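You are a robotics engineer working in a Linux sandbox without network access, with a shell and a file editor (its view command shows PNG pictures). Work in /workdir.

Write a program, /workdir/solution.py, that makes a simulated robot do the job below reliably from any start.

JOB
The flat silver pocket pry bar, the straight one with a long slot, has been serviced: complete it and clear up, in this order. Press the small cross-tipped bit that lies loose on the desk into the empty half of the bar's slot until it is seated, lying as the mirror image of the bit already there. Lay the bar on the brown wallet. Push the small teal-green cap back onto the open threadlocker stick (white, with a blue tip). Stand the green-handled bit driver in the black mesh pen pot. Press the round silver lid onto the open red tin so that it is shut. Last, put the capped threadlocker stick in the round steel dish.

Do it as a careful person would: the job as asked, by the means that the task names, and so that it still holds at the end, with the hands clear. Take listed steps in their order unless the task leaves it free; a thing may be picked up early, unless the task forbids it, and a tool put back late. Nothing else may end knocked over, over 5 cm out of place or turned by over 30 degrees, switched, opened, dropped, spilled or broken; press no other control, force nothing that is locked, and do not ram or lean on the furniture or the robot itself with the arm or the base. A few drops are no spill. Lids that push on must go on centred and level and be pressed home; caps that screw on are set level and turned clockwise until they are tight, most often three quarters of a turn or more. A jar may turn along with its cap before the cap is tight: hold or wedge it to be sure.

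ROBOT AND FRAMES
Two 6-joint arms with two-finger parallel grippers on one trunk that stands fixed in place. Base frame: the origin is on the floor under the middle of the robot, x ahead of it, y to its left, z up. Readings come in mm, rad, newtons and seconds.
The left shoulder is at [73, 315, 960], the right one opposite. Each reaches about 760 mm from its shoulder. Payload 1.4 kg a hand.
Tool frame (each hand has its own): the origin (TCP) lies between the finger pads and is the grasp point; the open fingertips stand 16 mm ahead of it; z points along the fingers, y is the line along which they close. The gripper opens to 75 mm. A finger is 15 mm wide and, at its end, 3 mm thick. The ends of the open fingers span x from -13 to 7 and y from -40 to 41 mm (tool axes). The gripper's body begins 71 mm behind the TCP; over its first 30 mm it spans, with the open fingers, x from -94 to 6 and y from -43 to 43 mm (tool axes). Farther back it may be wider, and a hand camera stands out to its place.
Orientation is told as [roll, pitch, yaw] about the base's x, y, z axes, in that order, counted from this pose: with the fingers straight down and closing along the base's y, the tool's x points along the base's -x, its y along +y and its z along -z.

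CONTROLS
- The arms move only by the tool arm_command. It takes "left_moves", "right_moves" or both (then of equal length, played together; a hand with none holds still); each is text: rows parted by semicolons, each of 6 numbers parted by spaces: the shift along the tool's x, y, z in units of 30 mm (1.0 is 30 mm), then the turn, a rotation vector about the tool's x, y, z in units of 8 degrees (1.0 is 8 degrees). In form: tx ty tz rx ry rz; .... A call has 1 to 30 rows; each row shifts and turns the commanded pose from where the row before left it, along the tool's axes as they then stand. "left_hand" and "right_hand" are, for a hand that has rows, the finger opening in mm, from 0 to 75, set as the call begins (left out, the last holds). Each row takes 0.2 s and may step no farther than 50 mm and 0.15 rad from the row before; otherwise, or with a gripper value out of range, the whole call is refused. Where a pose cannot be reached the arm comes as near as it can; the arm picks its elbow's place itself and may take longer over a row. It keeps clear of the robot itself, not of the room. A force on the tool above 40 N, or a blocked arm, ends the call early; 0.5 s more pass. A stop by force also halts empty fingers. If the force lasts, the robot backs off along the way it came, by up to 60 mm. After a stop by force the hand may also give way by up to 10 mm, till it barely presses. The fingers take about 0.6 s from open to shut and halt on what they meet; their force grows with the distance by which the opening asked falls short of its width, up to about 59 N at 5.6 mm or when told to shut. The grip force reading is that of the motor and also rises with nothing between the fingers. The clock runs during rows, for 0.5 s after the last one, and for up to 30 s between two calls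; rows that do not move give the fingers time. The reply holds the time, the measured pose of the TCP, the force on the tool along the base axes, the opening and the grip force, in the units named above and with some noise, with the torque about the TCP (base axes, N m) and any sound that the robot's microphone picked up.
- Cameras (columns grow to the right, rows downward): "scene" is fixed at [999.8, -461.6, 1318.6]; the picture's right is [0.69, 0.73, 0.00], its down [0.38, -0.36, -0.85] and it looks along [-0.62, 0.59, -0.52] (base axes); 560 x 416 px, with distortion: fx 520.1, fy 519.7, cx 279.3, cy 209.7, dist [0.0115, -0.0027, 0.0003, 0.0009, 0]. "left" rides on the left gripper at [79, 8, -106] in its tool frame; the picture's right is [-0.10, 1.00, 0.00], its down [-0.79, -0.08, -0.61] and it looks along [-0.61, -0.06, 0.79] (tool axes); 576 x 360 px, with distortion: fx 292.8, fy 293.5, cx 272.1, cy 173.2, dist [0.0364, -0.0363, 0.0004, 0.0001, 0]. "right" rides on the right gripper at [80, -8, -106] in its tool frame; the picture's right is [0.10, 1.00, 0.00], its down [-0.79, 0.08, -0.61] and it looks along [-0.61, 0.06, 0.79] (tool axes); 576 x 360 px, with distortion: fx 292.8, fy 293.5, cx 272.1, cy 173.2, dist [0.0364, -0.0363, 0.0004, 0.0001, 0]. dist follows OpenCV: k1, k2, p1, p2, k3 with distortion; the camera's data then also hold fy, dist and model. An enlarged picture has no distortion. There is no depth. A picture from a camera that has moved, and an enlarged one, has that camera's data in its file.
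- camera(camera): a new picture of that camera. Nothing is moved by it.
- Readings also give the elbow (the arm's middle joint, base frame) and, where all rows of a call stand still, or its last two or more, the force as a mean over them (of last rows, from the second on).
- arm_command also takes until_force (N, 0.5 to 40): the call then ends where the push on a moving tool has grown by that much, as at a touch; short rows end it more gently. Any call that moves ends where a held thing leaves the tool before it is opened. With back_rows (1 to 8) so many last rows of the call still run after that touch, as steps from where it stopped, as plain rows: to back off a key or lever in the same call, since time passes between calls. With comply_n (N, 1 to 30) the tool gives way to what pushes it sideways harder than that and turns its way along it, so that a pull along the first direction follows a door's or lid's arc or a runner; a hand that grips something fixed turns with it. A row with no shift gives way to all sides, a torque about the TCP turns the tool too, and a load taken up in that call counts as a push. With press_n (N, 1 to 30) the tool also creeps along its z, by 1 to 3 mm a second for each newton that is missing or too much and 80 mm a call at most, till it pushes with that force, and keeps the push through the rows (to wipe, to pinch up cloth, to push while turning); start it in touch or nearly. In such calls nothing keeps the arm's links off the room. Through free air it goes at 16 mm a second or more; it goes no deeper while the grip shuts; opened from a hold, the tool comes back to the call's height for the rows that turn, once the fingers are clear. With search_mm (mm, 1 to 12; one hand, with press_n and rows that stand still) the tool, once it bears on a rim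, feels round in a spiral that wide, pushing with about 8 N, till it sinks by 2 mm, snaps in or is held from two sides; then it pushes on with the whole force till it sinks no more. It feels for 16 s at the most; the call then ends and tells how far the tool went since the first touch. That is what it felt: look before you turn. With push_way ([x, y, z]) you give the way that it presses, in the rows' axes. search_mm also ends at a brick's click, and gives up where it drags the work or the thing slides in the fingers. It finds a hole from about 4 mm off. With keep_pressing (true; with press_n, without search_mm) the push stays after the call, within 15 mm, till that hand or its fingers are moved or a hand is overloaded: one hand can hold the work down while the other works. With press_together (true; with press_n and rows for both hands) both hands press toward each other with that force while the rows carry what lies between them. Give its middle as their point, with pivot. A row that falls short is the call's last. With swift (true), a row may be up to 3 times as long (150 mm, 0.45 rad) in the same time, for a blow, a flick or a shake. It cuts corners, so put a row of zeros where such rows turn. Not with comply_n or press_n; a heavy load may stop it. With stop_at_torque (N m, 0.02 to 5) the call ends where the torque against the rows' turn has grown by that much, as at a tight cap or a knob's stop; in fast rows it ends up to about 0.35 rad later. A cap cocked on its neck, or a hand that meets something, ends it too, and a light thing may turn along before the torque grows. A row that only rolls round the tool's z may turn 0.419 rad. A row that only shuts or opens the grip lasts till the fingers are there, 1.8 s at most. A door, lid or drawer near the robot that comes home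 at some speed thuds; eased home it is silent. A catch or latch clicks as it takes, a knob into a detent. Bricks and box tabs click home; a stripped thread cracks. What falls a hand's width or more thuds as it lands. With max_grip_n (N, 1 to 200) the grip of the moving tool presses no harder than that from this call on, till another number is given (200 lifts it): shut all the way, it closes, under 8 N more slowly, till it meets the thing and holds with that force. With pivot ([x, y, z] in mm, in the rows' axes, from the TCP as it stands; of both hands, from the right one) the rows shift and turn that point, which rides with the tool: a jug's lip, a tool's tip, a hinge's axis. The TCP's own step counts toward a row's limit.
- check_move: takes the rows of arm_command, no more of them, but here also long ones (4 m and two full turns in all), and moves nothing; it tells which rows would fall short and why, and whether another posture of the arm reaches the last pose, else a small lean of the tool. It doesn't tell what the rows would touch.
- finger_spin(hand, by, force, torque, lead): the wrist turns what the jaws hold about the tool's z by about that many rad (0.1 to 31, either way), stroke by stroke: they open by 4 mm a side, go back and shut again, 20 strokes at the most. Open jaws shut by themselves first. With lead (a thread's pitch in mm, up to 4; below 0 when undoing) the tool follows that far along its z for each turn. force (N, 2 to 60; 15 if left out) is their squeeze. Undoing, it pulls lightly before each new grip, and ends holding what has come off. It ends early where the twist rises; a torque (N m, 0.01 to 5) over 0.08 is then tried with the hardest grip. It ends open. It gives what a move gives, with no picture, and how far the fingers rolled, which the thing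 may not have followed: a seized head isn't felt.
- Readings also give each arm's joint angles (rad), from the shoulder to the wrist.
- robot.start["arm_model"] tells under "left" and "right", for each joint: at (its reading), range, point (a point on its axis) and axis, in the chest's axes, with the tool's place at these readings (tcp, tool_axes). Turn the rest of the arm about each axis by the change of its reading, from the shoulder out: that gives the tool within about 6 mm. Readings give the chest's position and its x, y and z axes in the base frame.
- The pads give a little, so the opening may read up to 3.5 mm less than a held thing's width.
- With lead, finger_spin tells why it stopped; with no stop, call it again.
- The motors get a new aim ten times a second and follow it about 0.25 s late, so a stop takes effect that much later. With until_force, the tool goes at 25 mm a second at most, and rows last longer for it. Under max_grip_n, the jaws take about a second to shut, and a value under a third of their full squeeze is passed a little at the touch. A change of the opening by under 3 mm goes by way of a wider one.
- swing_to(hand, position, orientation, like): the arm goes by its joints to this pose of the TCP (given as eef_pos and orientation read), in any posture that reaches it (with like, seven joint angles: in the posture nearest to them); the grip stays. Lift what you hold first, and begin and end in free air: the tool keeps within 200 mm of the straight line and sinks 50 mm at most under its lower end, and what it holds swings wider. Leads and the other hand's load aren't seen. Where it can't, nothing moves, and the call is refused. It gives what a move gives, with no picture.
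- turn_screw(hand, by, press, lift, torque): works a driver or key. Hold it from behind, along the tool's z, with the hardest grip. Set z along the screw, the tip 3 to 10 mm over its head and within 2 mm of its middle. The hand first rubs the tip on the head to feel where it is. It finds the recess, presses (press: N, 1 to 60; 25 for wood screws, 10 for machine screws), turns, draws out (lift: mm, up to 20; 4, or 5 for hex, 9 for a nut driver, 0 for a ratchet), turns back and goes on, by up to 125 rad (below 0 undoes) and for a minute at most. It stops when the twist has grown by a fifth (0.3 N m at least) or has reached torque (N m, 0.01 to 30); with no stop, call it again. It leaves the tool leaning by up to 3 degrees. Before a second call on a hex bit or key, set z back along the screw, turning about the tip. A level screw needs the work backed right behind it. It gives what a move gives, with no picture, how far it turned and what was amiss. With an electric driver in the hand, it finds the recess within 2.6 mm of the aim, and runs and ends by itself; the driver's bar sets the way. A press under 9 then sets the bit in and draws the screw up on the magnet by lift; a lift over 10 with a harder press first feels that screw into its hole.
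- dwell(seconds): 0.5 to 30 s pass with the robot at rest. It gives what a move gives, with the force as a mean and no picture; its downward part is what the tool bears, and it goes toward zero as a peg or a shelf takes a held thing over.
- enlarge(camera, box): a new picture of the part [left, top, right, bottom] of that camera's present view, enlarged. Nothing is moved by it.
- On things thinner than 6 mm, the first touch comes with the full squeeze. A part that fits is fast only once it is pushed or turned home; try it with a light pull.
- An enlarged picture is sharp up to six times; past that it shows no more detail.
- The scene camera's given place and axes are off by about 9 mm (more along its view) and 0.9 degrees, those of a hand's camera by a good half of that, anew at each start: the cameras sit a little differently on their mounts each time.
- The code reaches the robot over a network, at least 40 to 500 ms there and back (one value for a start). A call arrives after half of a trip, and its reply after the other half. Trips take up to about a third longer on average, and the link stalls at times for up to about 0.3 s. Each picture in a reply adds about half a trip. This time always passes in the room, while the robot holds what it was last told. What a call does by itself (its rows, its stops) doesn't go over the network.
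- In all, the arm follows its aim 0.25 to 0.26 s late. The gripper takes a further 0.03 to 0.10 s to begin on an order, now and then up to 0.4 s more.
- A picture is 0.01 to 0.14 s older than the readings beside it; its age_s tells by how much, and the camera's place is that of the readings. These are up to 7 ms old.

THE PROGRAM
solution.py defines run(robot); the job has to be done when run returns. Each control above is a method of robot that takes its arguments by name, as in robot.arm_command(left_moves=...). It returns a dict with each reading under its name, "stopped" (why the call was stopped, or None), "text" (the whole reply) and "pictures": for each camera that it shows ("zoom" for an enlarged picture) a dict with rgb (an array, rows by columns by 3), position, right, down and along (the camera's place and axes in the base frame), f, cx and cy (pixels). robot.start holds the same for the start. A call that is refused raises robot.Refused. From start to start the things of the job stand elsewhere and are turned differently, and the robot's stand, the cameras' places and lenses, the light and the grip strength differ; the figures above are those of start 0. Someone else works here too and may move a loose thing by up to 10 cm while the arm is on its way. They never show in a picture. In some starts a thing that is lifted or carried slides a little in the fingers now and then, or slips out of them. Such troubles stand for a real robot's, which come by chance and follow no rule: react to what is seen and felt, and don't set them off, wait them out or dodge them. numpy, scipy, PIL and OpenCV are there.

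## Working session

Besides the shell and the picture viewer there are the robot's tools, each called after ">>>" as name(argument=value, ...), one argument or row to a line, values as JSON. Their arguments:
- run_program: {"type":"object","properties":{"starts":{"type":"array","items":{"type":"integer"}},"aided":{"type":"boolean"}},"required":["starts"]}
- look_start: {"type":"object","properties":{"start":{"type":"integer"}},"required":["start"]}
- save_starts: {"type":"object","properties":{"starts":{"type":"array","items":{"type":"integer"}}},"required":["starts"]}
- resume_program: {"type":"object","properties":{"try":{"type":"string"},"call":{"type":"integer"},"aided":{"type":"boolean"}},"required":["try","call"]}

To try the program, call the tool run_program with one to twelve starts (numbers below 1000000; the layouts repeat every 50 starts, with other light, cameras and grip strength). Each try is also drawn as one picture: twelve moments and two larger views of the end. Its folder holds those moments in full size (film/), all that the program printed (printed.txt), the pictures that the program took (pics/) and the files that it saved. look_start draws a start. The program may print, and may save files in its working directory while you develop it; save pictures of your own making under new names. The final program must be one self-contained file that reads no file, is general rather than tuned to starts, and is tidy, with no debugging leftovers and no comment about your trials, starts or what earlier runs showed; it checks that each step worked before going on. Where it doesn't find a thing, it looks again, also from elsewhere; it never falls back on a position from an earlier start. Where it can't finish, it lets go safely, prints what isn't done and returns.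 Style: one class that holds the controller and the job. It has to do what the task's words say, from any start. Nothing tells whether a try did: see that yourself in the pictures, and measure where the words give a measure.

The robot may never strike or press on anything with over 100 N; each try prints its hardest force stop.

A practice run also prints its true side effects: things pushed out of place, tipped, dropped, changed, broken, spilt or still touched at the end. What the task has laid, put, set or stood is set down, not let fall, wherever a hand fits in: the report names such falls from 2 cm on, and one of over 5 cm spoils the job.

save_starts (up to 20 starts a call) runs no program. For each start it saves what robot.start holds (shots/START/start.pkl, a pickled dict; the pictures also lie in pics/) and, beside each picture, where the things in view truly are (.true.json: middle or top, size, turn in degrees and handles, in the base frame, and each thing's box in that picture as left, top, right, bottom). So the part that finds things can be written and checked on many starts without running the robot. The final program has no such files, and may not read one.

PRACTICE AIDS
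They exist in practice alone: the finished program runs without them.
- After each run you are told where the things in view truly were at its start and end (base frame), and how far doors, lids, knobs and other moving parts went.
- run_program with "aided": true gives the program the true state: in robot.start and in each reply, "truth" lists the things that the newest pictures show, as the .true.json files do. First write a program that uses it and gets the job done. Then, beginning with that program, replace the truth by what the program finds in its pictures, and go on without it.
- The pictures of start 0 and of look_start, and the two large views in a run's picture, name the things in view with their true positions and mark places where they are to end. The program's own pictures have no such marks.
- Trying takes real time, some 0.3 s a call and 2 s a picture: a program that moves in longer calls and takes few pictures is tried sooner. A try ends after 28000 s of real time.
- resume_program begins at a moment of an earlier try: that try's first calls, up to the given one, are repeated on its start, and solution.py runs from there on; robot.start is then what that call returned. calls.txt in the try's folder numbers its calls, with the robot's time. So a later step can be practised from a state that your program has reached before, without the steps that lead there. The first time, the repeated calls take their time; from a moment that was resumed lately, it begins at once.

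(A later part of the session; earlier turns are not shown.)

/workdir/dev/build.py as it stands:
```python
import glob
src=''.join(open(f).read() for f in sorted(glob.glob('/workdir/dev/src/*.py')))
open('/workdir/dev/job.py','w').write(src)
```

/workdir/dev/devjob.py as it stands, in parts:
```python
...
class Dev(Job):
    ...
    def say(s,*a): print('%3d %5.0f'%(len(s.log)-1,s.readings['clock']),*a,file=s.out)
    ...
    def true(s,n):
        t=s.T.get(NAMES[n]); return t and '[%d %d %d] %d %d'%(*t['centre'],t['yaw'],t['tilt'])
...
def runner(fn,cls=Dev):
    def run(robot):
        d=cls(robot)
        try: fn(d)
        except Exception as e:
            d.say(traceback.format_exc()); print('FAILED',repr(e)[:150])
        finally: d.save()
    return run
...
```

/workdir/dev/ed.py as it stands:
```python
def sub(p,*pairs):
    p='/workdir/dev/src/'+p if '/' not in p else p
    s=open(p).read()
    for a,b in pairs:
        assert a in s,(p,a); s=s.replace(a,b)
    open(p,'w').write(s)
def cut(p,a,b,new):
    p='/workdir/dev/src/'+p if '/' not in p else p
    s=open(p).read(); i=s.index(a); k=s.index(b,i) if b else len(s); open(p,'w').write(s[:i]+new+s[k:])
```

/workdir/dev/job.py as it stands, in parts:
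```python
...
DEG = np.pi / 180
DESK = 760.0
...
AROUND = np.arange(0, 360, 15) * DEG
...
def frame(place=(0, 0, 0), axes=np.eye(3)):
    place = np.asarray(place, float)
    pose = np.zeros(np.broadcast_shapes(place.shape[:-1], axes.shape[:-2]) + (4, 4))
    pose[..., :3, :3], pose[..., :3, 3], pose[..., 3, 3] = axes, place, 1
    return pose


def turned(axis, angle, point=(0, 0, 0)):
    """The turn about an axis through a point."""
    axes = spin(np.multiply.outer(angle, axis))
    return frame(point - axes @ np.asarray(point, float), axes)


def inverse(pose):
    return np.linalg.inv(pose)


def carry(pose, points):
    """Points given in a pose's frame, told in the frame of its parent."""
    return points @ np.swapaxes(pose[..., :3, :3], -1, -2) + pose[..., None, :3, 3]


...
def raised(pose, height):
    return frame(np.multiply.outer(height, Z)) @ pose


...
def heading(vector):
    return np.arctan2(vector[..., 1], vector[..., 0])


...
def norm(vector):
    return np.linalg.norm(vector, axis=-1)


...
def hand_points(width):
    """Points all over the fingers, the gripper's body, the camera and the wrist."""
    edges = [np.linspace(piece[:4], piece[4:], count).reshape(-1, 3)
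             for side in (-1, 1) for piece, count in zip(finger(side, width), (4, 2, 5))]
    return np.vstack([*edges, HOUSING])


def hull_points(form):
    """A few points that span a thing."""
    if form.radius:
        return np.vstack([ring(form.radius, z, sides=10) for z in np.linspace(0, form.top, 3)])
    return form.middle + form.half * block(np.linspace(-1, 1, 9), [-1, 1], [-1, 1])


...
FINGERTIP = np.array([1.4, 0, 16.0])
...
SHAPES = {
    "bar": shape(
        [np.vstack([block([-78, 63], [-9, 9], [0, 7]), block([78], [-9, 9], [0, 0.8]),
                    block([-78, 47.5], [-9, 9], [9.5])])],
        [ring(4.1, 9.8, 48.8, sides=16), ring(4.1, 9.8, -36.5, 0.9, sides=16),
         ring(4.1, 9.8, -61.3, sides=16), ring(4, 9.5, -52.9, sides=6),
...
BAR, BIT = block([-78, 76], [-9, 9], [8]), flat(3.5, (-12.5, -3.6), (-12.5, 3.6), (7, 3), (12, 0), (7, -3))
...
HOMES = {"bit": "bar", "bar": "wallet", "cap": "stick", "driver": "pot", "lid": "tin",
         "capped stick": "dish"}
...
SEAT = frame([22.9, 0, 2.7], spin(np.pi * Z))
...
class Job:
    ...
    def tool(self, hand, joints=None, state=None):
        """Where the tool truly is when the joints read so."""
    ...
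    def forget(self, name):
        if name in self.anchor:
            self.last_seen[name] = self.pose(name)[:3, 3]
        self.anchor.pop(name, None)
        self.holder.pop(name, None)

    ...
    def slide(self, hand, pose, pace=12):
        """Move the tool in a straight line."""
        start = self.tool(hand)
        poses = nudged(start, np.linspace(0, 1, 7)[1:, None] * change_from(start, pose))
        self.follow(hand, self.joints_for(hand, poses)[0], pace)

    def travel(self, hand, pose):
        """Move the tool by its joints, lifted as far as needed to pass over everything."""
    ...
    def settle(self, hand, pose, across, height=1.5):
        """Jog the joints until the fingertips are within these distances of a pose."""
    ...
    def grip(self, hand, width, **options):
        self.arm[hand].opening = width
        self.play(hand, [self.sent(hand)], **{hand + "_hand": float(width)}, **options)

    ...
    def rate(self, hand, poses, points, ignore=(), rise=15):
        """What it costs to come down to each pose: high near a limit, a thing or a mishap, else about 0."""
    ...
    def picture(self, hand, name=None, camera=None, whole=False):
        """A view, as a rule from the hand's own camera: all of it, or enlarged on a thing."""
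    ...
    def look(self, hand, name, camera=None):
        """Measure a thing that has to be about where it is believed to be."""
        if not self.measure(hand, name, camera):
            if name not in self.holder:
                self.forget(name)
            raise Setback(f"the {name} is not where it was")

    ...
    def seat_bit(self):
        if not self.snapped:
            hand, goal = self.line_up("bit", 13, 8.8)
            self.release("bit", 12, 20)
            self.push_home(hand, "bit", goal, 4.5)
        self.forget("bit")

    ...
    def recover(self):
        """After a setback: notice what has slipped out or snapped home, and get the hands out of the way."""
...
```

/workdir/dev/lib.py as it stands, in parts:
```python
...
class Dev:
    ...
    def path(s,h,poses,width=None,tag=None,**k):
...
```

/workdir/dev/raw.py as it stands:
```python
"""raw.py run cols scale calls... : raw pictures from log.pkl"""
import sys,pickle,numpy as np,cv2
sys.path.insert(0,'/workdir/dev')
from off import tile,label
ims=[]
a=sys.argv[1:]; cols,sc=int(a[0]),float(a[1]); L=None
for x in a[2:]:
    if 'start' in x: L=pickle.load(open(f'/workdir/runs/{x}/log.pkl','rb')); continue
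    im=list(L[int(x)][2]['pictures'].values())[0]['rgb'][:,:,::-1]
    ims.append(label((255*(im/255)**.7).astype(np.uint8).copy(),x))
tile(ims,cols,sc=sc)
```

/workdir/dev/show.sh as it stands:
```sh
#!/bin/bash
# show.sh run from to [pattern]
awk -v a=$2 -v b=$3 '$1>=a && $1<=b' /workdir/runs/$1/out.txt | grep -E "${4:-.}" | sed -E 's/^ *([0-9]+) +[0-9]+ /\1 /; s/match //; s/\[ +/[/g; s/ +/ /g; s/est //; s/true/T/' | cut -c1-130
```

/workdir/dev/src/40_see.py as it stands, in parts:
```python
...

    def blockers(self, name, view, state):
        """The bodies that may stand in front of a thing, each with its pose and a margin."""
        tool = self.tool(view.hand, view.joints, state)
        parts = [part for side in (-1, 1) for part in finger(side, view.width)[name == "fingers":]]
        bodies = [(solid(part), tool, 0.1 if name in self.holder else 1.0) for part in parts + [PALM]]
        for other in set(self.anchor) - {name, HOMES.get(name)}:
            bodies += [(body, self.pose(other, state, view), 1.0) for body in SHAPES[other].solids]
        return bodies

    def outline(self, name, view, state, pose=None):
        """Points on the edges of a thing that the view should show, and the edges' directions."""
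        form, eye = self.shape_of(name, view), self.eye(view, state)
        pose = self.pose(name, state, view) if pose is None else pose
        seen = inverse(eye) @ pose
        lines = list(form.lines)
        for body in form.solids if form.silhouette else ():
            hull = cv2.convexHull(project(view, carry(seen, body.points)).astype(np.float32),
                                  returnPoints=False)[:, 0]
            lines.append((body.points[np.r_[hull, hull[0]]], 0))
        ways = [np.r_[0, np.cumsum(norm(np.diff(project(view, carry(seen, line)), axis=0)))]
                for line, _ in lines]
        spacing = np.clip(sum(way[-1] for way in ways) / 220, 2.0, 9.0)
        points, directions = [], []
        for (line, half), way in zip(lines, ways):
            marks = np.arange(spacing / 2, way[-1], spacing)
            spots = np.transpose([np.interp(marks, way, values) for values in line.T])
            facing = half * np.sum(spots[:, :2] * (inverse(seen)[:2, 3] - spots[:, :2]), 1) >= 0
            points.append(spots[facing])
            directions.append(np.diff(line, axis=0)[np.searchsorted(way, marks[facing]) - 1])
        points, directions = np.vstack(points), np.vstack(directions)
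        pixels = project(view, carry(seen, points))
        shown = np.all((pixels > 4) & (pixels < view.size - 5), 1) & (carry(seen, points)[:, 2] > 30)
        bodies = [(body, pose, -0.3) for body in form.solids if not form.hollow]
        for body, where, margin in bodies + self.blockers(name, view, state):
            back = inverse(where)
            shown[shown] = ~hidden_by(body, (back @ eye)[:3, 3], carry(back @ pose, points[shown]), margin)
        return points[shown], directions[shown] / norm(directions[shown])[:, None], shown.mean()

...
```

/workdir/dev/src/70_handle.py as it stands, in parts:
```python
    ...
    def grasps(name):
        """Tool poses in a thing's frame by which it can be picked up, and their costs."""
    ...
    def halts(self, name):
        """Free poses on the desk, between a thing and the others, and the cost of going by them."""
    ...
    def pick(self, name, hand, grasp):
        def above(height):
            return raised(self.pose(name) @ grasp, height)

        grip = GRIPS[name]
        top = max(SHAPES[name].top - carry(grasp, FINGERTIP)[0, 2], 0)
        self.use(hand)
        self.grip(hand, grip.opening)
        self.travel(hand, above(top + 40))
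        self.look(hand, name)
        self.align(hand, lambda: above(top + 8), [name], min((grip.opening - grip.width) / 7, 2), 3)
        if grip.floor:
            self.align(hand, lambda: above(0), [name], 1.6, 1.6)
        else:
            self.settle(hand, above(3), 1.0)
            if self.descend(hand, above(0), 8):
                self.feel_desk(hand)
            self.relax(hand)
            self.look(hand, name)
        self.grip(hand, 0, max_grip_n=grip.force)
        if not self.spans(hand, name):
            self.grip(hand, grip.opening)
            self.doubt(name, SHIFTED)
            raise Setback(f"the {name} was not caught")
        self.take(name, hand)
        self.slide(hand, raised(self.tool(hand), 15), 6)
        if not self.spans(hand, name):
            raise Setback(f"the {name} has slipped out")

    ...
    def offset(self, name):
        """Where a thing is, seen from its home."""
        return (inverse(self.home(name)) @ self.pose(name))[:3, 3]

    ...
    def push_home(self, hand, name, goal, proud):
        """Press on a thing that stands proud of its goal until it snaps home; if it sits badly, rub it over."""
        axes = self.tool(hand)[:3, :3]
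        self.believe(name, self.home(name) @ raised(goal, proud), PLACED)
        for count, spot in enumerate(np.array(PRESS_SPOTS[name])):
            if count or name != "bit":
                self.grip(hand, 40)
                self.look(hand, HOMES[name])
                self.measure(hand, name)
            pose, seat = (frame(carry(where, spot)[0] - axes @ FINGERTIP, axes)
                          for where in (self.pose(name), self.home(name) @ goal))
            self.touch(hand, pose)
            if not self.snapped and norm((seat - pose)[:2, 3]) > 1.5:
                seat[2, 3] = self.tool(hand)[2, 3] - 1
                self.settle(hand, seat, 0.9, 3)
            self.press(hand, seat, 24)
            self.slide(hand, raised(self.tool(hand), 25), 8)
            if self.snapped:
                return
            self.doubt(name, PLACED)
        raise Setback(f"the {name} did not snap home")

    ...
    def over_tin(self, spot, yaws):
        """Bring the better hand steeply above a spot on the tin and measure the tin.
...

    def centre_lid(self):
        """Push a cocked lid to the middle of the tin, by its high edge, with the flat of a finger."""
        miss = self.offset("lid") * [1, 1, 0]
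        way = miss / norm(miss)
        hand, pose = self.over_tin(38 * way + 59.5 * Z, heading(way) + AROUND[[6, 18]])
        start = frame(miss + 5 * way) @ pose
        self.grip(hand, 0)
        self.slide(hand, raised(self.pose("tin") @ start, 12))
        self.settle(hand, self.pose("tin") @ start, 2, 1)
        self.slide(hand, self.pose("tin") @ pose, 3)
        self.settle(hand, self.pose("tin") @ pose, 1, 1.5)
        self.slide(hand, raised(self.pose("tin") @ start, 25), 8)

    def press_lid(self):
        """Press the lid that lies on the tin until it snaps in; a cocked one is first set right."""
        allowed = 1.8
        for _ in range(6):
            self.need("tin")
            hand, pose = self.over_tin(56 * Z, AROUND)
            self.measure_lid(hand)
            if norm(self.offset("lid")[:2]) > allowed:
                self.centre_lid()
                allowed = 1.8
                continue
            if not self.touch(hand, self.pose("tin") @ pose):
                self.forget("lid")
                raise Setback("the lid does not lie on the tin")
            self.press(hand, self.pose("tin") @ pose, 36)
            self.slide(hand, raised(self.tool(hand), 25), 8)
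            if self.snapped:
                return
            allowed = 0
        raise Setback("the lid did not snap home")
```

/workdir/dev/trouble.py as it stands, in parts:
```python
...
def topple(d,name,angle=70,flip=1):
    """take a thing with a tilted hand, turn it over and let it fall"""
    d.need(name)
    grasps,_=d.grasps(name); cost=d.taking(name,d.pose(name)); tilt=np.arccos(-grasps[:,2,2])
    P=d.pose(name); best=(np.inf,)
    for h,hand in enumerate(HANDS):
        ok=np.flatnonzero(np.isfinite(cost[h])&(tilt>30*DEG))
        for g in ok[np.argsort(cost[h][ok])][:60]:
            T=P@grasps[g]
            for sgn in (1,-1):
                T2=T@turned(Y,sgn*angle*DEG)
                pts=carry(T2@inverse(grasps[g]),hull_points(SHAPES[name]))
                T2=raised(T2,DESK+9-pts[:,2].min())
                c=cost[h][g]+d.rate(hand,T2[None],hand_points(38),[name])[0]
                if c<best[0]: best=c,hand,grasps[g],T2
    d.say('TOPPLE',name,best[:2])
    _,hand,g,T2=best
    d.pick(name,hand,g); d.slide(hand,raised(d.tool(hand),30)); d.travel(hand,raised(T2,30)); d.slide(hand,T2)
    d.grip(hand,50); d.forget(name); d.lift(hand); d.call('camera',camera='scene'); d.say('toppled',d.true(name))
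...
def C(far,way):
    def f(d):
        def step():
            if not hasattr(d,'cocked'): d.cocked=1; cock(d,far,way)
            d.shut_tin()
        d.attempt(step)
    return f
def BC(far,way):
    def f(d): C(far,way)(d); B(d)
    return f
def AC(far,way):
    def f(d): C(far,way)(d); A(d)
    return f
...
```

```bash
cd /workdir; dev/show.sh 030_start0 60 100 | cut -c1-120; python dev/raw.py 3 0.8 030_start0 68 69 83 97 030_start19 84 121
```

```text
60 l f640 lid sc0.77 q0.80 sh0.96 su0 [389.5 207.7 824.4] 121 1 T [388 211 825] 76 2
61 l f587 tin sc0.92 q0.67 sh0.47 su1 [384.8 207.5 788.5] 1 0 T [384 211 789] -51 0
61 RELEASE lid [4.1 0.3 61. ]
65 COCKED [388 211 818] 76 6 [384 211 789] -52 0
68 l f626 tin sc0.85 q0.51 sh0.57 su0 [384.8 207.4 788.5] 1 0 T [384 211 789] -52 0
69 CHOOSE ['lid'] 1.55
69 l f657 lid sc0.74 q0.58 sh1.00 su2 [392.6 207.5 817.8] 1 7 T [388 211 818] 76 6
69 CENTRE [4.85 -0.09 54.27]
72 l f622 tin sc0.87 q0.55 sh0.57 su0 [388.3 207.6 788.5] 1 0 T [384 211 789] -52 0
76 settle 2 from [-1.4 0.9 -13.6] to [-0.2 -0.1 0.2] b [-0.2 0.1 -0.2]
78 settle 1 from [-2.4 0.3 0.8] to [-0.4 0.1 0.8] b [-0.2 0.1 -0.2]
82 l f623 tin sc0.82 q0.42 sh0.59 su4 [388.2 207.6 788.5] 1 0 T [382 212 789] -51 0
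82 l f623 tin sc0.83 q0.46 sh0.59 su3 [387.3 207.4 788.5] 1 0 T [382 212 789] -51 0
83 CHOOSE ['lid'] 1.53
83 l f674 lid sc0.73 q0.78 sh1.00 su0 [390.2 206.5 818.1] -44 5 T [385 211 818] 76 5
83 CENTRE [2.37 -0.46 54.6 ]
86 l f622 tin sc0.83 q0.49 sh0.64 su3 [388. 206.9 788.5] 1 0 T [382 212 789] -51 0
86 l f622 tin sc0.83 q0.44 sh0.61 su3 [386.5 205.8 788.5] 1 0 T [382 212 789] -51 0
90 settle 2 from [-0.4 0.8 -13.6] to [0.3 0.7 -0.2] b [-0.2 0.1 -0.2]
92 settle 1 from [-1.6 1.2 -0.1] to [-0.5 0.1 0.3] b [-0.2 0.1 -0.2]
96 l f622 tin sc0.86 q0.54 sh0.61 su3 [387.9 207. 788.5] 1 0 T [382 212 789] -51 0
97 CHOOSE ['lid'] 1.58
97 l f669 lid sc0.80 q0.78 sh1.00 su0 [390.4 206.7 817.8] 1 5 T [385 211 818] 76 5
97 CENTRE [2.65 -0.49 54.38]
100 l f626 tin sc0.85 q0.53 sh0.62 su3 [387.9 207.1 788.5] 1 0 T [382 212 789] -51 0
```

View /workdir/view/m.png

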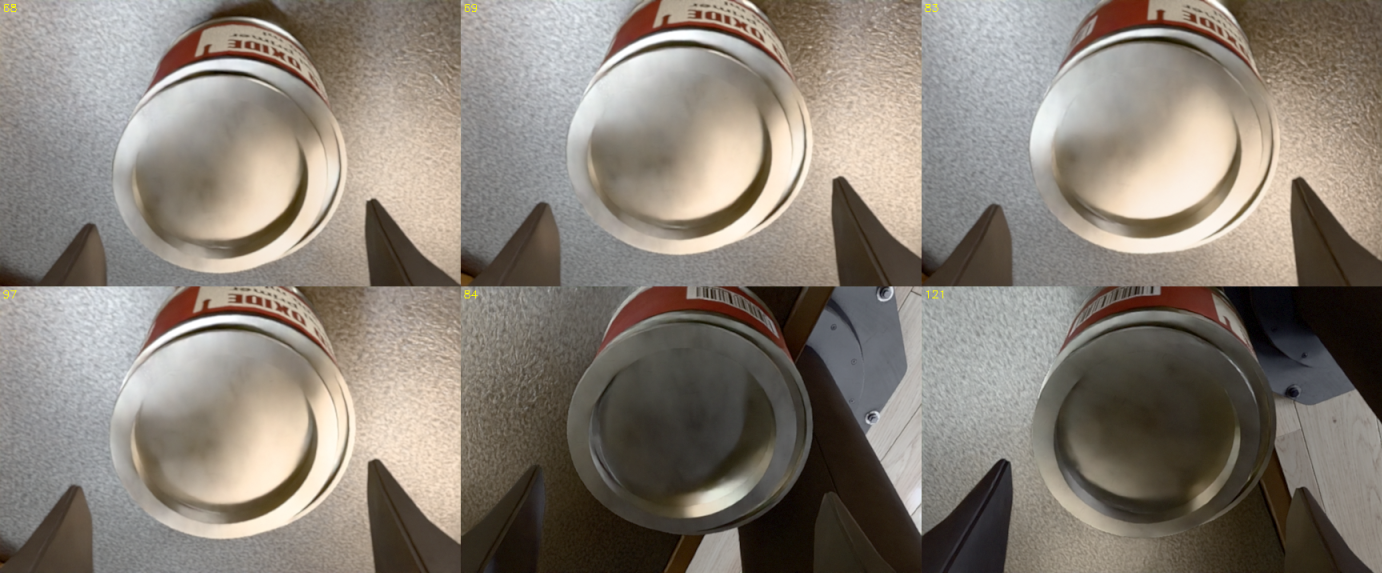

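```bash
cd /workdir; python - <<'E'
import sys; sys.path.insert(0,'dev')
from ed import *
cut('70_handle.py','    def centre_lid(self):','    def press_lid(self):','''    def centre_lid(self):
        """Draw a cocked lid to the middle of the tin, with the flat of a finger in its hollow."""
        miss = self.offset("lid") * [1, 1, 0]
        way = miss / norm(miss)
        hand, pose = self.over_tin(57 * Z - 24.5 * way, heading(way) + AROUND[[6, 18]])
        start = frame(miss + 7 * way) @ pose
        self.grip(hand, 0)
        self.slide(hand, raised(self.pose("tin") @ start, 15))
        self.settle(hand, self.pose("tin") @ start, 2, 1)
        self.slide(hand, self.pose("tin") @ pose, 3)
        self.settle(hand, self.pose("tin") @ pose, 1, 1.5)
        self.slide(hand, raised(self.pose("tin") @ frame(6 * way) @ pose, 25), 8)

''')
sub('70_handle.py',
("self.travel(hand, above(top + 40))","self.travel(hand, above(top + 14) @ frame(-28 * Z))"),
("""        axes = self.tool(hand)[:3, :3]
        self.believe""","""        axes = self.tool(hand)[:3, :3]
        edge = FINGERTIP - 5.6 * np.clip(6 * axes[2, 0], -1, 1) * X
        self.believe"""),
("carry(where, spot)[0] - axes @ FINGERTIP","carry(where, spot)[0] - axes @ edge"))
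sub('40_see.py',
("        for other in set(self.anchor) - {name, HOMES.get(name)}:\n",
"""        on_desk = name not in self.holder and self.pose(name, state, view)[2, 3] < DESK + 1
        for other in set(self.anchor) - {name, None if on_desk else HOMES.get(name)}:
"""))
sub('/workdir/dev/trouble.py',
("tilt=np.arccos(-grasps[:,2,2])","tilt=np.arccos(np.clip(-grasps[:,2,2],-1,1))"),
("""        for g in ok[np.argsort(cost[h][ok])][:60]:
            T=P@grasps[g]
            for sgn in (1,-1):
                T2=T@turned(Y,sgn*angle*DEG)
                pts=carry(T2@inverse(grasps[g]),hull_points(SHAPES[name]))
                T2=raised(T2,DESK+9-pts[:,2].min())
                c=cost[h][g]+d.rate(hand,T2[None],hand_points(38),[name])[0]
                if c<best[0]: best=c,hand,grasps[g],T2
""","""        halts=[p for _,p in d.halts(name)][::3]+[P]
        for g in ok[np.argsort(cost[h][ok])][:25]:
            T2=np.array([p@grasps[g]@turned(Y,sgn*angle*DEG) for p in halts for sgn in (1,-1)])
            pts=carry(T2@inverse(grasps[g]),hull_points(SHAPES[name]))
            T2=raised(T2,DESK+9-pts[...,2].min(1))
            c=cost[h][g]+d.rate(hand,T2,np.vstack([hand_points(38),carry(inverse(grasps[g]),hull_points(SHAPES[name]))]),[name])
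            if c.min()<best[0]: best=c.min(),hand,grasps[g],T2[c.argmin()]
"""))
cut('/workdir/dev/trouble.py','SCEN=',None,'''def BIT(x,then=None):
    def f(d):
        job.SEAT[0,3]=x; ph=d.push_home
        def push(hand,name,*a):
            if name=='bit':
                d.say('lies',d.true('bit'),d.true('bar'))
                if x>24:
                    d.grip(hand,40); d.look(hand,'bar'); d.picture(hand,'bit')
            ph(hand,name,*a)
        d.push_home=push
        try: d.seat_bit()
        except Setback as e: d.say('SETBACK',e); d.recover()
        d.forget('bit')
        if then: then(d)
    return f
SCEN={0:BIT(20.5,AC(5,0)),3:BIT(19.5,BC(5,2)),5:BIT(18.5,AC(8,4)),19:BIT(25.5,C(10,1)),23:BIT(21,A),25:BIT(25,A)}
run=runner(fn)
''')
E
grep -n "on_desk" dev/src/*.py; python dev/build.py
```

```text
dev/src/40_see.py:35:        on_desk = name not in self.holder and self.pose(name, state, view)[2, 3] < DESK + 1
dev/src/40_see.py:36:        for other in set(self.anchor) - {name, None if on_desk else HOMES.get(name)}:
```

```bash
cd /workdir; python - <<'E'
import sys; sys.path.insert(0,'dev')
from ed import *
sub('40_see.py',
("""        on_desk = name not in self.holder and self.pose(name, state, view)[2, 3] < DESK + 1
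        for other in set(self.anchor) - {name, None if on_desk else HOMES.get(name)}:
""","""        for other in set(self.anchor) - {name, HOMES.get(name) if lifted else None}:
"""),
("def blockers(self, name, view, state):","def blockers(self, name, view, state, lifted):"),
("self.blockers(name, view, state):","self.blockers(name, view, state, pose[2, 3] > DESK + 1):"))
E
python dev/build.py; python - <<'E'
import sys,os; os.chdir('/tmp/w'); sys.path.insert(0,'/workdir/dev')
import trouble
E
```

```text
(no output)
```

>>> run_program(
  starts=[0,3,5,19,23,25,16,34],
  aided=true,
)

```text
start 0: the program ran to its end; ended at 143 s after 88 calls; force stops 0; side effects: none; picture: runs/031_start0/film.png
truly, at the start (base frame, mm): pocket pry bar middle [530.0, 460.0, 764.0], turned -47.0 degrees; wallet middle [559.0, 301.0, 769.0], turned 126.0 degrees; threadlocker stick middle [561.0, -23.0, 794.0], turned -52.0 degrees; magnetic bit handle middle [425.0, -75.0, 771.0], turned 25.0 degrees; pen pot middle [684.0, -133.0, 809.0], turned -46.0 degrees; lever-lid tin middle [384.0, 211.0, 789.0], turned -51.0 degrees; steel parts dish middle [691.0, 145.0, 781.0], turned 147.0 degrees; vernier calliper middle [124.0, 693.0, 763.0], turned -45.0 degrees; calliper slide middle [99.0, 734.0, 764.0], slid to -0.0 (shut 0.0, open 100.0); pry bar cover plate middle [522.0, 468.0, 768.0], turned -47.0 degrees; flat bit middle [523.0, 468.0, 766.0], turned -47.0 degrees; polishing cloth middle [353.0, 892.0, 761.0]; cross bit middle [459.0, 332.0, 763.0], turned -45.0 degrees; bunch of keys middle [629.0, 615.0, 763.0], turned -15.0 degrees; kitchen scale middle [109.0, 964.0, 769.0], turned -43.0 degrees; tin lid middle [276.0, 177.0, 764.0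], turned -45.0 degrees
truly, at the end (base frame, mm): pocket pry bar middle [530.0, 459.0, 764.0], turned -47.0 degrees; wallet middle [559.0, 301.0, 769.0], turned 126.0 degrees; threadlocker stick middle [561.0, -23.0, 794.0], turned -52.0 degrees; magnetic bit handle middle [425.0, -75.0, 771.0], turned 25.0 degrees; pen pot middle [684.0, -133.0, 809.0], turned -46.0 degrees; lever-lid tin middle [384.0, 211.0, 789.0], turned -51.0 degrees; steel parts dish middle [691.0, 145.0, 781.0], turned 147.0 degrees; cross bit middle [545.0, 443.0, 765.0], turned -47.0 degrees; tip-end screw middle [563.0, 423.0, 767.0], turned -47.0 degrees; flat bit middle [522.0, 467.0, 766.0], turned -47.0 degrees; pry bar cover plate middle [522.0, 468.0, 768.0], turned -47.0 degrees; notch screw middle [506.0, 487.0, 767.0], turned -47.0 degrees; bunch of keys middle [629.0, 615.0, 763.0], turned -15.0 degrees; wristwatch middle [743.0, 474.0, 765.0], turned -48.0 degrees; coin middle [686.0, 693.0, 761.0], turned -45.0 degrees; size eight star bit middle [816.0, 205.0, 783.0], turned 45.0 degrees
truly, parts that move: calliper slide slides from 0 (shut) to 100 (open) mm: -0 at the start, -0 to -0 on the way, -0 at the end
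FAILED AttributeError("Can't get local object 'BIT.<locals>.f.<locals>.push'")

start 3: the program ran to its end; ended at 169 s after 86 calls; force stops 0; side effects: none; picture: runs/031_start3/film.png
truly, at the start (base frame, mm): pocket pry bar middle [482.0, 340.0, 764.0], turned -47.0 degrees; wallet middle [536.0, 168.0, 769.0], turned -133.0 degrees; threadlocker stick middle [562.0, -121.0, 794.0], turned -33.0 degrees; magnetic bit handle middle [466.0, -68.0, 771.0], turned -24.0 degrees; pen pot middle [718.0, -148.0, 809.0], turned -175.0 degrees; lever-lid tin middle [357.0, 12.0, 789.0], turned -128.0 degrees; steel parts dish middle [664.0, 42.0, 781.0], turned 165.0 degrees; pry bar cover plate middle [473.0, 349.0, 768.0], turned -47.0 degrees; flat bit middle [474.0, 348.0, 766.0], turned -47.0 degrees; socket-end screw middle [440.0, 385.0, 767.0], turned -47.0 degrees; cross bit middle [411.0, 213.0, 763.0], turned -45.0 degrees; tip-end screw middle [515.0, 304.0, 767.0], turned -47.0 degrees; tin lid middle [346.0, 177.0, 764.0], turned -45.0 degrees; threadlocker cap middle [573.0, -63.0, 772.0], turned -45.0 degrees
truly, at the end (base frame, mm): pocket pry bar middle [482.0, 340.0, 764.0], turned -47.0 degrees; wallet middle [536.0, 168.0, 769.0], turned -133.0 degrees; threadlocker stick middle [562.0, -121.0, 794.0], turned -33.0 degrees; magnetic bit handle middle [466.0, -68.0, 771.0], turned -24.0 degrees; pen pot middle [718.0, -148.0, 809.0], turned -175.0 degrees; lever-lid tin middle [357.0, 12.0, 789.0], turned -128.0 degrees; steel parts dish middle [664.0, 42.0, 781.0], turned 165.0 degrees; cross bit middle [495.0, 325.0, 765.0], turned -47.0 degrees; tip-end screw middle [515.0, 304.0, 767.0], turned -47.0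 degrees; flat bit middle [474.0, 348.0, 766.0], turned -47.0 degrees; pry bar cover plate middle [473.0, 349.0, 768.0], turned -47.0 degrees; notch screw middle [457.0, 367.0, 767.0], turned -47.0 degrees; tin lid middle [346.0, 177.0, 764.0], turned -45.0 degrees; wristwatch middle [813.0, 474.0, 765.0], turned -48.0 degrees; threadlocker cap middle [573.0, -63.0, 772.0], turned -45.0 degrees
FAILED AttributeError("Can't get local object 'BIT.<locals>.f.<locals>.push'")

start 5: the program ran to its end; ended at 260 s after 170 calls; force stops 0; side effects: none; picture: runs/031_start5/film.png
truly, at the start (base frame, mm): pocket pry bar middle [412.0, 341.0, 764.0], turned -47.0 degrees; wallet middle [491.0, 156.0, 769.0], turned 43.0 degrees; threadlocker stick middle [431.0, -137.0, 794.0], turned -91.0 degrees; magnetic bit handle middle [370.0, -69.0, 771.0], turned 139.0 degrees; pen pot middle [606.0, -231.0, 809.0], turned -53.0 degrees; lever-lid tin middle [309.0, 84.0, 789.0], turned 139.0 degrees; steel parts dish middle [591.0, 24.0, 781.0], turned 42.0 degrees; tip-end screw middle [445.0, 305.0, 767.0], turned -47.0 degrees; pry bar cover plate middle [403.0, 350.0, 768.0], turned -47.0 degrees; flat bit middle [404.0, 349.0, 766.0], turned -47.0 degrees; notch screw middle [387.0, 368.0, 767.0], turned -47.0 degrees; socket-end screw middle [370.0, 386.0, 767.0], turned -47.0 degrees; cross bit middle [341.0, 214.0, 763.0], turned -45.0 degrees; tin lid middle [276.0, 177.0, 764.0], turned -45.0 degrees; threadlocker cap middle [503.0, -62.0, 772.0], turned -45.0 degrees; wristwatch middle [743.0, 474.0, 765.0], turned -48.0 degrees
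truly, at the end (base frame, mm): pocket pry bar middle [412.0, 340.0, 764.0], turned -47.0 degrees; wallet middle [491.0, 156.0, 769.0], turned 43.0 degrees; threadlocker stick middle [431.0, -137.0, 794.0], turned -91.0 degrees; magnetic bit handle middle [370.0, -69.0, 771.0], turned 139.0 degrees; pen pot middle [606.0, -231.0, 809.0], turned -53.0 degrees; lever-lid tin middle [309.0, 84.0, 789.0], turned 139.0 degrees; steel parts dish middle [591.0, 24.0, 781.0], turned 42.0 degrees; cross bit middle [425.0, 327.0, 764.0], turned -48.0 degrees; pry bar cover plate middle [404.0, 349.0, 768.0], turned -47.0 degrees; flat bit middle [405.0, 348.0, 766.0], turned -47.0 degrees; socket-end screw middle [371.0, 385.0, 767.0], turned -47.0 degrees; tin lid middle [276.0, 177.0, 764.0], turned -45.0 degrees; threadlocker cap middle [503.0, -62.0, 772.0], turned -45.0 degrees
truly, parts that move: calliper slide slides from 0 (shut) to 100 (open) mm: -0 at the start, -0 to -0 on the way, -0 at the end
FAILED AttributeError("Can't get local object 'BIT.<locals>.f.<locals>.push'")

start 19: the program ran to its end; ended at 209 s after 142 calls; force stops 0; side effects: none; picture: runs/031_start19/film.png
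truly, at the start (base frame, mm): pocket pry bar middle [475.0, 263.0, 764.0], turned -47.0 degrees; wallet middle [564.0, 122.0, 769.0], turned -123.0 degrees; threadlocker stick middle [466.0, -158.0, 794.0], turned 11.0 degrees; magnetic bit handle middle [396.0, -59.0, 771.0], turned -106.0 degrees; pen pot middle [646.0, -206.0, 809.0], turned 135.0 degrees; lever-lid tin middle [284.0, 24.0, 789.0], turned -60.0 degrees; steel parts dish middle [732.0, 23.0, 781.0], turned 171.0 degrees; socket-end screw middle [434.0, 308.0, 767.0], turned -47.0 degrees; notch screw middle [451.0, 290.0, 767.0], turned -47.0 degrees; pry bar cover plate middle [467.0, 272.0, 768.0], turned -47.0 degrees; flat bit middle [468.0, 271.0, 766.0], turned -47.0 degrees; tip-end screw middle [508.0, 227.0, 767.0], turned -47.0 degrees; cross bit middle [404.0, 136.0, 763.0], turned -45.0 degrees; tin lid middle [346.0, 106.0, 764.0], turned -45.0 degrees; threadlocker cap middle [567.0, -140.0, 772.0], turned -45.0 degrees; vernier calliper middle [70.0, 497.0, 763.0], turned -45.0 degrees
truly, at the end (base frame, mm): pocket pry bar middle [475.0, 262.0, 764.0], turned -48.0 degrees; wallet middle [564.0, 122.0, 769.0], turned -123.0 degrees; threadlocker stick middle [466.0, -158.0, 794.0], turned 11.0 degrees; magnetic bit handle middle [396.0, -59.0, 771.0], turned -106.0 degrees; pen pot middle [646.0, -206.0, 809.0], turned 135.0 degrees; lever-lid tin middle [284.0, 24.0, 789.0], turned -60.0 degrees; steel parts dish middle [732.0, 23.0, 781.0], turned 171.0 degrees; cross bit middle [491.0, 244.0, 767.0], turned -50.0 degrees; tip-end screw middle [508.0, 226.0, 767.0], turned -48.0 degrees; pry bar cover plate middle [467.0, 271.0, 768.0], turned -48.0 degrees; flat bit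 middle [467.0, 270.0, 766.0], turned -48.0 degrees; tin lid middle [346.0, 106.0, 764.0], turned -45.0 degrees; wristwatch middle [813.0, 403.0, 765.0], turned -48.0 degrees; threadlocker cap middle [567.0, -140.0, 772.0], turned -45.0 degrees; size eight star bit middle [887.0, 134.0, 783.0], turned 45.0 degrees; two millimetre hex bit middle [905.0, 153.0, 783.0], turned 45.0 degrees
FAILED AttributeError("Can't get local object 'BIT.<locals>.f.<locals>.push'")

start 23: the program ran to its end; ended at 190 s after 92 calls; force stops 0; side effects: none; picture: runs/031_start23/film.png
truly, at the start (base frame, mm): pocket pry bar middle [458.0, 387.0, 764.0], turned -47.0 degrees; wallet middle [465.0, 220.0, 769.0], turned -141.0 degrees; threadlocker stick middle [460.0, 49.0, 794.0], turned -153.0 degrees; magnetic bit handle middle [533.0, -103.0, 771.0], turned -135.0 degrees; pen pot middle [607.0, -154.0, 809.0], turned -107.0 degrees; lever-lid tin middle [356.0, 93.0, 789.0], turned -30.0 degrees; steel parts dish middle [668.0, 105.0, 781.0], turned 55.0 degrees; vernier calliper middle [53.0, 621.0, 763.0], turned -45.0 degrees; pry bar cover plate middle [450.0, 396.0, 768.0], turned -47.0 degrees; flat bit middle [451.0, 396.0, 766.0], turned -47.0 degrees; calliper slide middle [28.0, 663.0, 764.0], slid to -0.0 (shut 0.0, open 100.0); polishing cloth middle [318.0, 857.0, 761.0]; bunch of keys middle [594.0, 580.0, 763.0], turned -15.0 degrees; threadlocker cap middle [550.0, -16.0, 772.0], turned -45.0 degrees; cross bit middle [387.0, 260.0, 763.0], turned -45.0 degrees; kitchen scale middle [37.0, 893.0, 769.0], turned -43.0 degrees
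truly, at the end (base frame, mm): pocket pry bar middle [458.0, 387.0, 764.0], turned -47.0 degrees; wallet middle [465.0, 220.0, 769.0], turned -141.0 degrees; threadlocker stick middle [460.0, 49.0, 794.0], turned -153.0 degrees; magnetic bit handle middle [533.0, -103.0, 771.0], turned -135.0 degrees; pen pot middle [607.0, -154.0, 809.0], turned -107.0 degrees; lever-lid tin middle [356.0, 93.0, 789.0], turned -30.0 degrees; steel parts dish middle [668.0, 105.0, 781.0], turned 55.0 degrees; threadlocker cap middle [522.0, 10.0, 770.0], turned -55.0 degrees; left cross screw middle [771.0, -98.0, 777.0], turned -39.0 degrees; right cross screw middle [790.0, -113.0, 777.0], turned -39.0 degrees; screw test block middle [799.0, -120.0, 770.0], turned -39.0 degrees; size eight star bit middle [781.0, 170.0, 783.0], turned 45.0 degrees; size ten star bit middle [798.0, 153.0, 783.0], turned 45.0 degrees; size fifteen star bit middle [815.0, 136.0, 783.0], turned 45.0 degrees; size twenty star bit middle [832.0, 119.0, 783.0], turned 45.0 degrees; small cross bit middle [849.0, 102.0, 783.0], turned 45.0 degrees
truly, parts that move: calliper slide slides from 0 (shut) to 100 (open) mm: -0 at the start, -0 to -0 on the way, -0 at the end
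FAILED AttributeError("Can't get local object 'BIT.<locals>.f.<locals>.push'")

start 25: the program ran to its end; ended at 178 s after 115 calls; force stops 0; side effects: none; picture: runs/031_start25/film.png
truly, at the start (base frame, mm): pocket pry bar middle [527.0, 385.0, 764.0], turned -47.0 degrees; wallet middle [541.0, 207.0, 769.0], turned 140.0 degrees; threadlocker stick middle [512.0, 11.0, 794.0], turned 135.0 degrees; magnetic bit handle middle [447.0, -73.0, 771.0], turned -123.0 degrees; pen pot middle [554.0, -121.0, 809.0], turned 9.0 degrees; lever-lid tin middle [386.0, 51.0, 789.0], turned 112.0 degrees; steel parts dish middle [735.0, 61.0, 781.0], turned 47.0 degrees; vernier calliper middle [121.0, 619.0, 763.0], turned -45.0 degrees; calliper slide middle [96.0, 661.0, 764.0], slid to -0.0 (shut 0.0, open 100.0); polishing cloth middle [353.0, 821.0, 761.0]; pry bar cover plate middle [519.0, 394.0, 768.0], turned -47.0 degrees; flat bit middle [519.0, 393.0, 766.0], turned -47.0 degrees; bunch of keys middle [629.0, 544.0, 763.0], turned -15.0 degrees; cross bit middle [456.0, 258.0, 763.0], turned -45.0 degrees; threadlocker cap middle [619.0, -18.0, 772.0], turned -45.0 degrees; kitchen scale middle [106.0, 891.0, 769.0], turned -43.0 degrees
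truly, at the end (base frame, mm): pocket pry bar middle [527.0, 385.0, 764.0], turned -47.0 degrees; wallet middle [541.0, 207.0, 769.0], turned 140.0 degrees; threadlocker stick middle [512.0, 11.0, 794.0], turned 135.0 degrees; magnetic bit handle middle [447.0, -73.0, 771.0], turned -123.0 degrees; pen pot middle [554.0, -121.0, 809.0], turned 9.0 degrees; lever-lid tin middle [386.0, 51.0, 789.0], turned 112.0 degrees; steel parts dish middle [735.0, 61.0, 781.0], turned 47.0 degrees; cross bit middle [542.0, 369.0, 765.0], turned -47.0 degrees; tip-end screw middle [560.0, 349.0, 767.0], turned -47.0 degrees; flat bit middle [519.0, 393.0, 766.0], turned -47.0 degrees; pry bar cover plate middle [519.0, 394.0, 768.0], turned -47.0 degrees; bunch of keys middle [629.0, 544.0, 763.0], turned -15.0 degrees; wristwatch middle [743.0, 403.0, 765.0], turned -48.0 degrees; coin middle [707.0, 587.0, 761.0], turned -45.0 degrees; coin middle [686.0, 622.0, 761.0], turned -45.0 degrees; size eight star bit middle [816.0, 134.0, 783.0], turned 45.0 degrees
truly, parts that move: calliper slide slides from 0 (shut) to 100 (open) mm: -0 at the start, -0 to -0 on the way, -0 at the end
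FAILED ValueError('not enough values to unpack (expected 4, got 1)')

start 16: the program ran to its end; ended at 451 s after 285 calls; force stops 0; side effects: none; picture: runs/031_start16/film.png
truly, at the start (base frame, mm): pocket pry bar middle [502.0, 361.0, 764.0], turned -47.0 degrees; wallet middle [671.0, 302.0, 769.0], turned 16.0 degrees; threadlocker stick middle [452.0, -39.0, 794.0], turned -162.0 degrees; magnetic bit handle middle [495.0, -137.0, 771.0], turned -116.0 degrees; pen pot middle [585.0, -197.0, 809.0], turned 81.0 degrees; lever-lid tin middle [480.0, 49.0, 789.0], turned -172.0 degrees; steel parts dish middle [699.0, 59.0, 781.0], turned -130.0 degrees; vernier calliper middle [97.0, 594.0, 763.0], turned -45.0 degrees; calliper slide middle [72.0, 636.0, 764.0], slid to -0.0 (shut 0.0, open 100.0); polishing cloth middle [353.0, 821.0, 761.0]; pry bar cover plate middle [494.0, 369.0, 768.0], turned -47.0 degrees; flat bit middle [495.0, 369.0, 766.0], turned -47.0 degrees; threadlocker cap middle [594.0, -42.0, 772.0], turned -45.0 degrees; bunch of keys middle [629.0, 544.0, 763.0], turned -15.0 degrees; kitchen scale middle [81.0, 866.0, 769.0], turned -43.0 degrees; cross bit middle [431.0, 233.0, 763.0], turned -45.0 degrees
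truly, at the end (base frame, mm): pocket pry bar middle [673.0, 301.0, 782.0], turned 0.0 degrees; wallet middle [671.0, 302.0, 769.0], turned 16.0 degrees; threadlocker stick middle [684.0, 54.0, 808.0], turned -146.0 degrees; magnetic bit handle middle [594.0, -194.0, 823.0], turned 179.0 degrees; pen pot middle [586.0, -196.0, 809.0], turned 81.0 degrees; lever-lid tin middle [481.0, 48.0, 789.0], turned -172.0 degrees; steel parts dish middle [699.0, 59.0, 781.0], turned -130.0 degrees; bunch of keys middle [629.0, 544.0, 763.0], turned -15.0 degrees; vernier calliper middle [97.0, 594.0, 763.0], turned -45.0 degrees; calliper slide middle [72.0, 636.0, 764.0], slid to -0.0 (shut 0.0, open 100.0); polishing cloth middle [353.0, 821.0, 761.0]; coin middle [686.0, 622.0, 761.0], turned -45.0 degrees; pry bar cover plate middle [661.0, 301.0, 786.0], turned 0.0 degrees; flat bit middle [662.0, 301.0, 784.0], turned 0.0 degrees; coin middle [707.0, 587.0, 761.0], turned -45.0 degrees; cross bit middle [695.0, 301.0, 783.0], turned 0.0 degrees
truly, parts that move: calliper slide slides from 0 (shut) to 100 (open) mm: -0 at the start, -0 to -0 on the way, -0 at the end
All done.

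start 34: the program ran to its end; ended at 704 s after 407 calls; force stops 0; side effects: none; picture: runs/031_start34/film.png
truly, at the start (base frame, mm): pocket pry bar middle [595.0, 383.0, 764.0], turned -47.0 degrees; wallet middle [612.0, 218.0, 769.0], turned -38.0 degrees; threadlocker stick middle [598.0, -70.0, 794.0], turned -11.0 degrees; magnetic bit handle middle [525.0, -71.0, 771.0], turned -38.0 degrees; pen pot middle [715.0, -173.0, 809.0], turned 69.0 degrees; lever-lid tin middle [508.0, 78.0, 789.0], turned -29.0 degrees; steel parts dish middle [742.0, 120.0, 781.0], turned -45.0 degrees; vernier calliper middle [189.0, 615.0, 763.0], turned -45.0 degrees; calliper slide middle [164.0, 657.0, 764.0], slid to -0.0 (shut 0.0, open 100.0); polishing cloth middle [424.0, 821.0, 761.0]; pry bar cover plate middle [587.0, 391.0, 768.0], turned -47.0 degrees; kitchen scale middle [173.0, 887.0, 769.0], turned -43.0 degrees; cross bit middle [523.0, 255.0, 763.0], turned -45.0 degrees; bunch of keys middle [700.0, 544.0, 763.0], turned -15.0 degrees; threadlocker cap middle [686.0, -21.0, 772.0], turned -45.0 degrees; tin lid middle [346.0, 106.0, 764.0], turned -45.0 degrees
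truly, at the end (base frame, mm): pocket pry bar middle [610.0, 218.0, 782.0], turned 7.0 degrees; wallet middle [612.0, 218.0, 769.0], turned -38.0 degrees; threadlocker stick middle [711.0, 120.0, 808.0], turned -6.0 degrees; magnetic bit handle middle [716.0, -169.0, 825.0], turned -145.0 degrees; pen pot middle [715.0, -173.0, 809.0], turned 69.0 degrees; lever-lid tin middle [508.0, 78.0, 789.0], turned -29.0 degrees; steel parts dish middle [744.0, 120.0, 781.0], turned -44.0 degrees; vernier calliper middle [189.0, 615.0, 763.0], turned -45.0 degrees; calliper slide middle [164.0, 657.0, 764.0], slid to -0.0 (shut 0.0, open 100.0); polishing cloth middle [424.0, 821.0, 761.0]; bunch of keys middle [700.0, 544.0, 763.0], turned -15.0 degrees; socket-end screw middle [549.0, 211.0, 785.0], turned 7.0 degrees; notch screw middle [574.0, 215.0, 785.0], turned 7.0 degrees; pry bar cover plate middle [598.0, 217.0, 786.0], turned 7.0 degrees; flat bit middle [599.0, 217.0, 784.0], turned 7.0 degrees; cross bit middle [632.0, 221.0, 783.0], turned 7.0 degrees
truly, parts that move: calliper slide slides from 0 (shut) to 100 (open) mm: -0 at the start, -0 to -0 on the way, -0 at the end
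no hand can take the cap where it belongs
no hand can take the cap where it belongs
no hand can take the cap where it belongs
All done.
```

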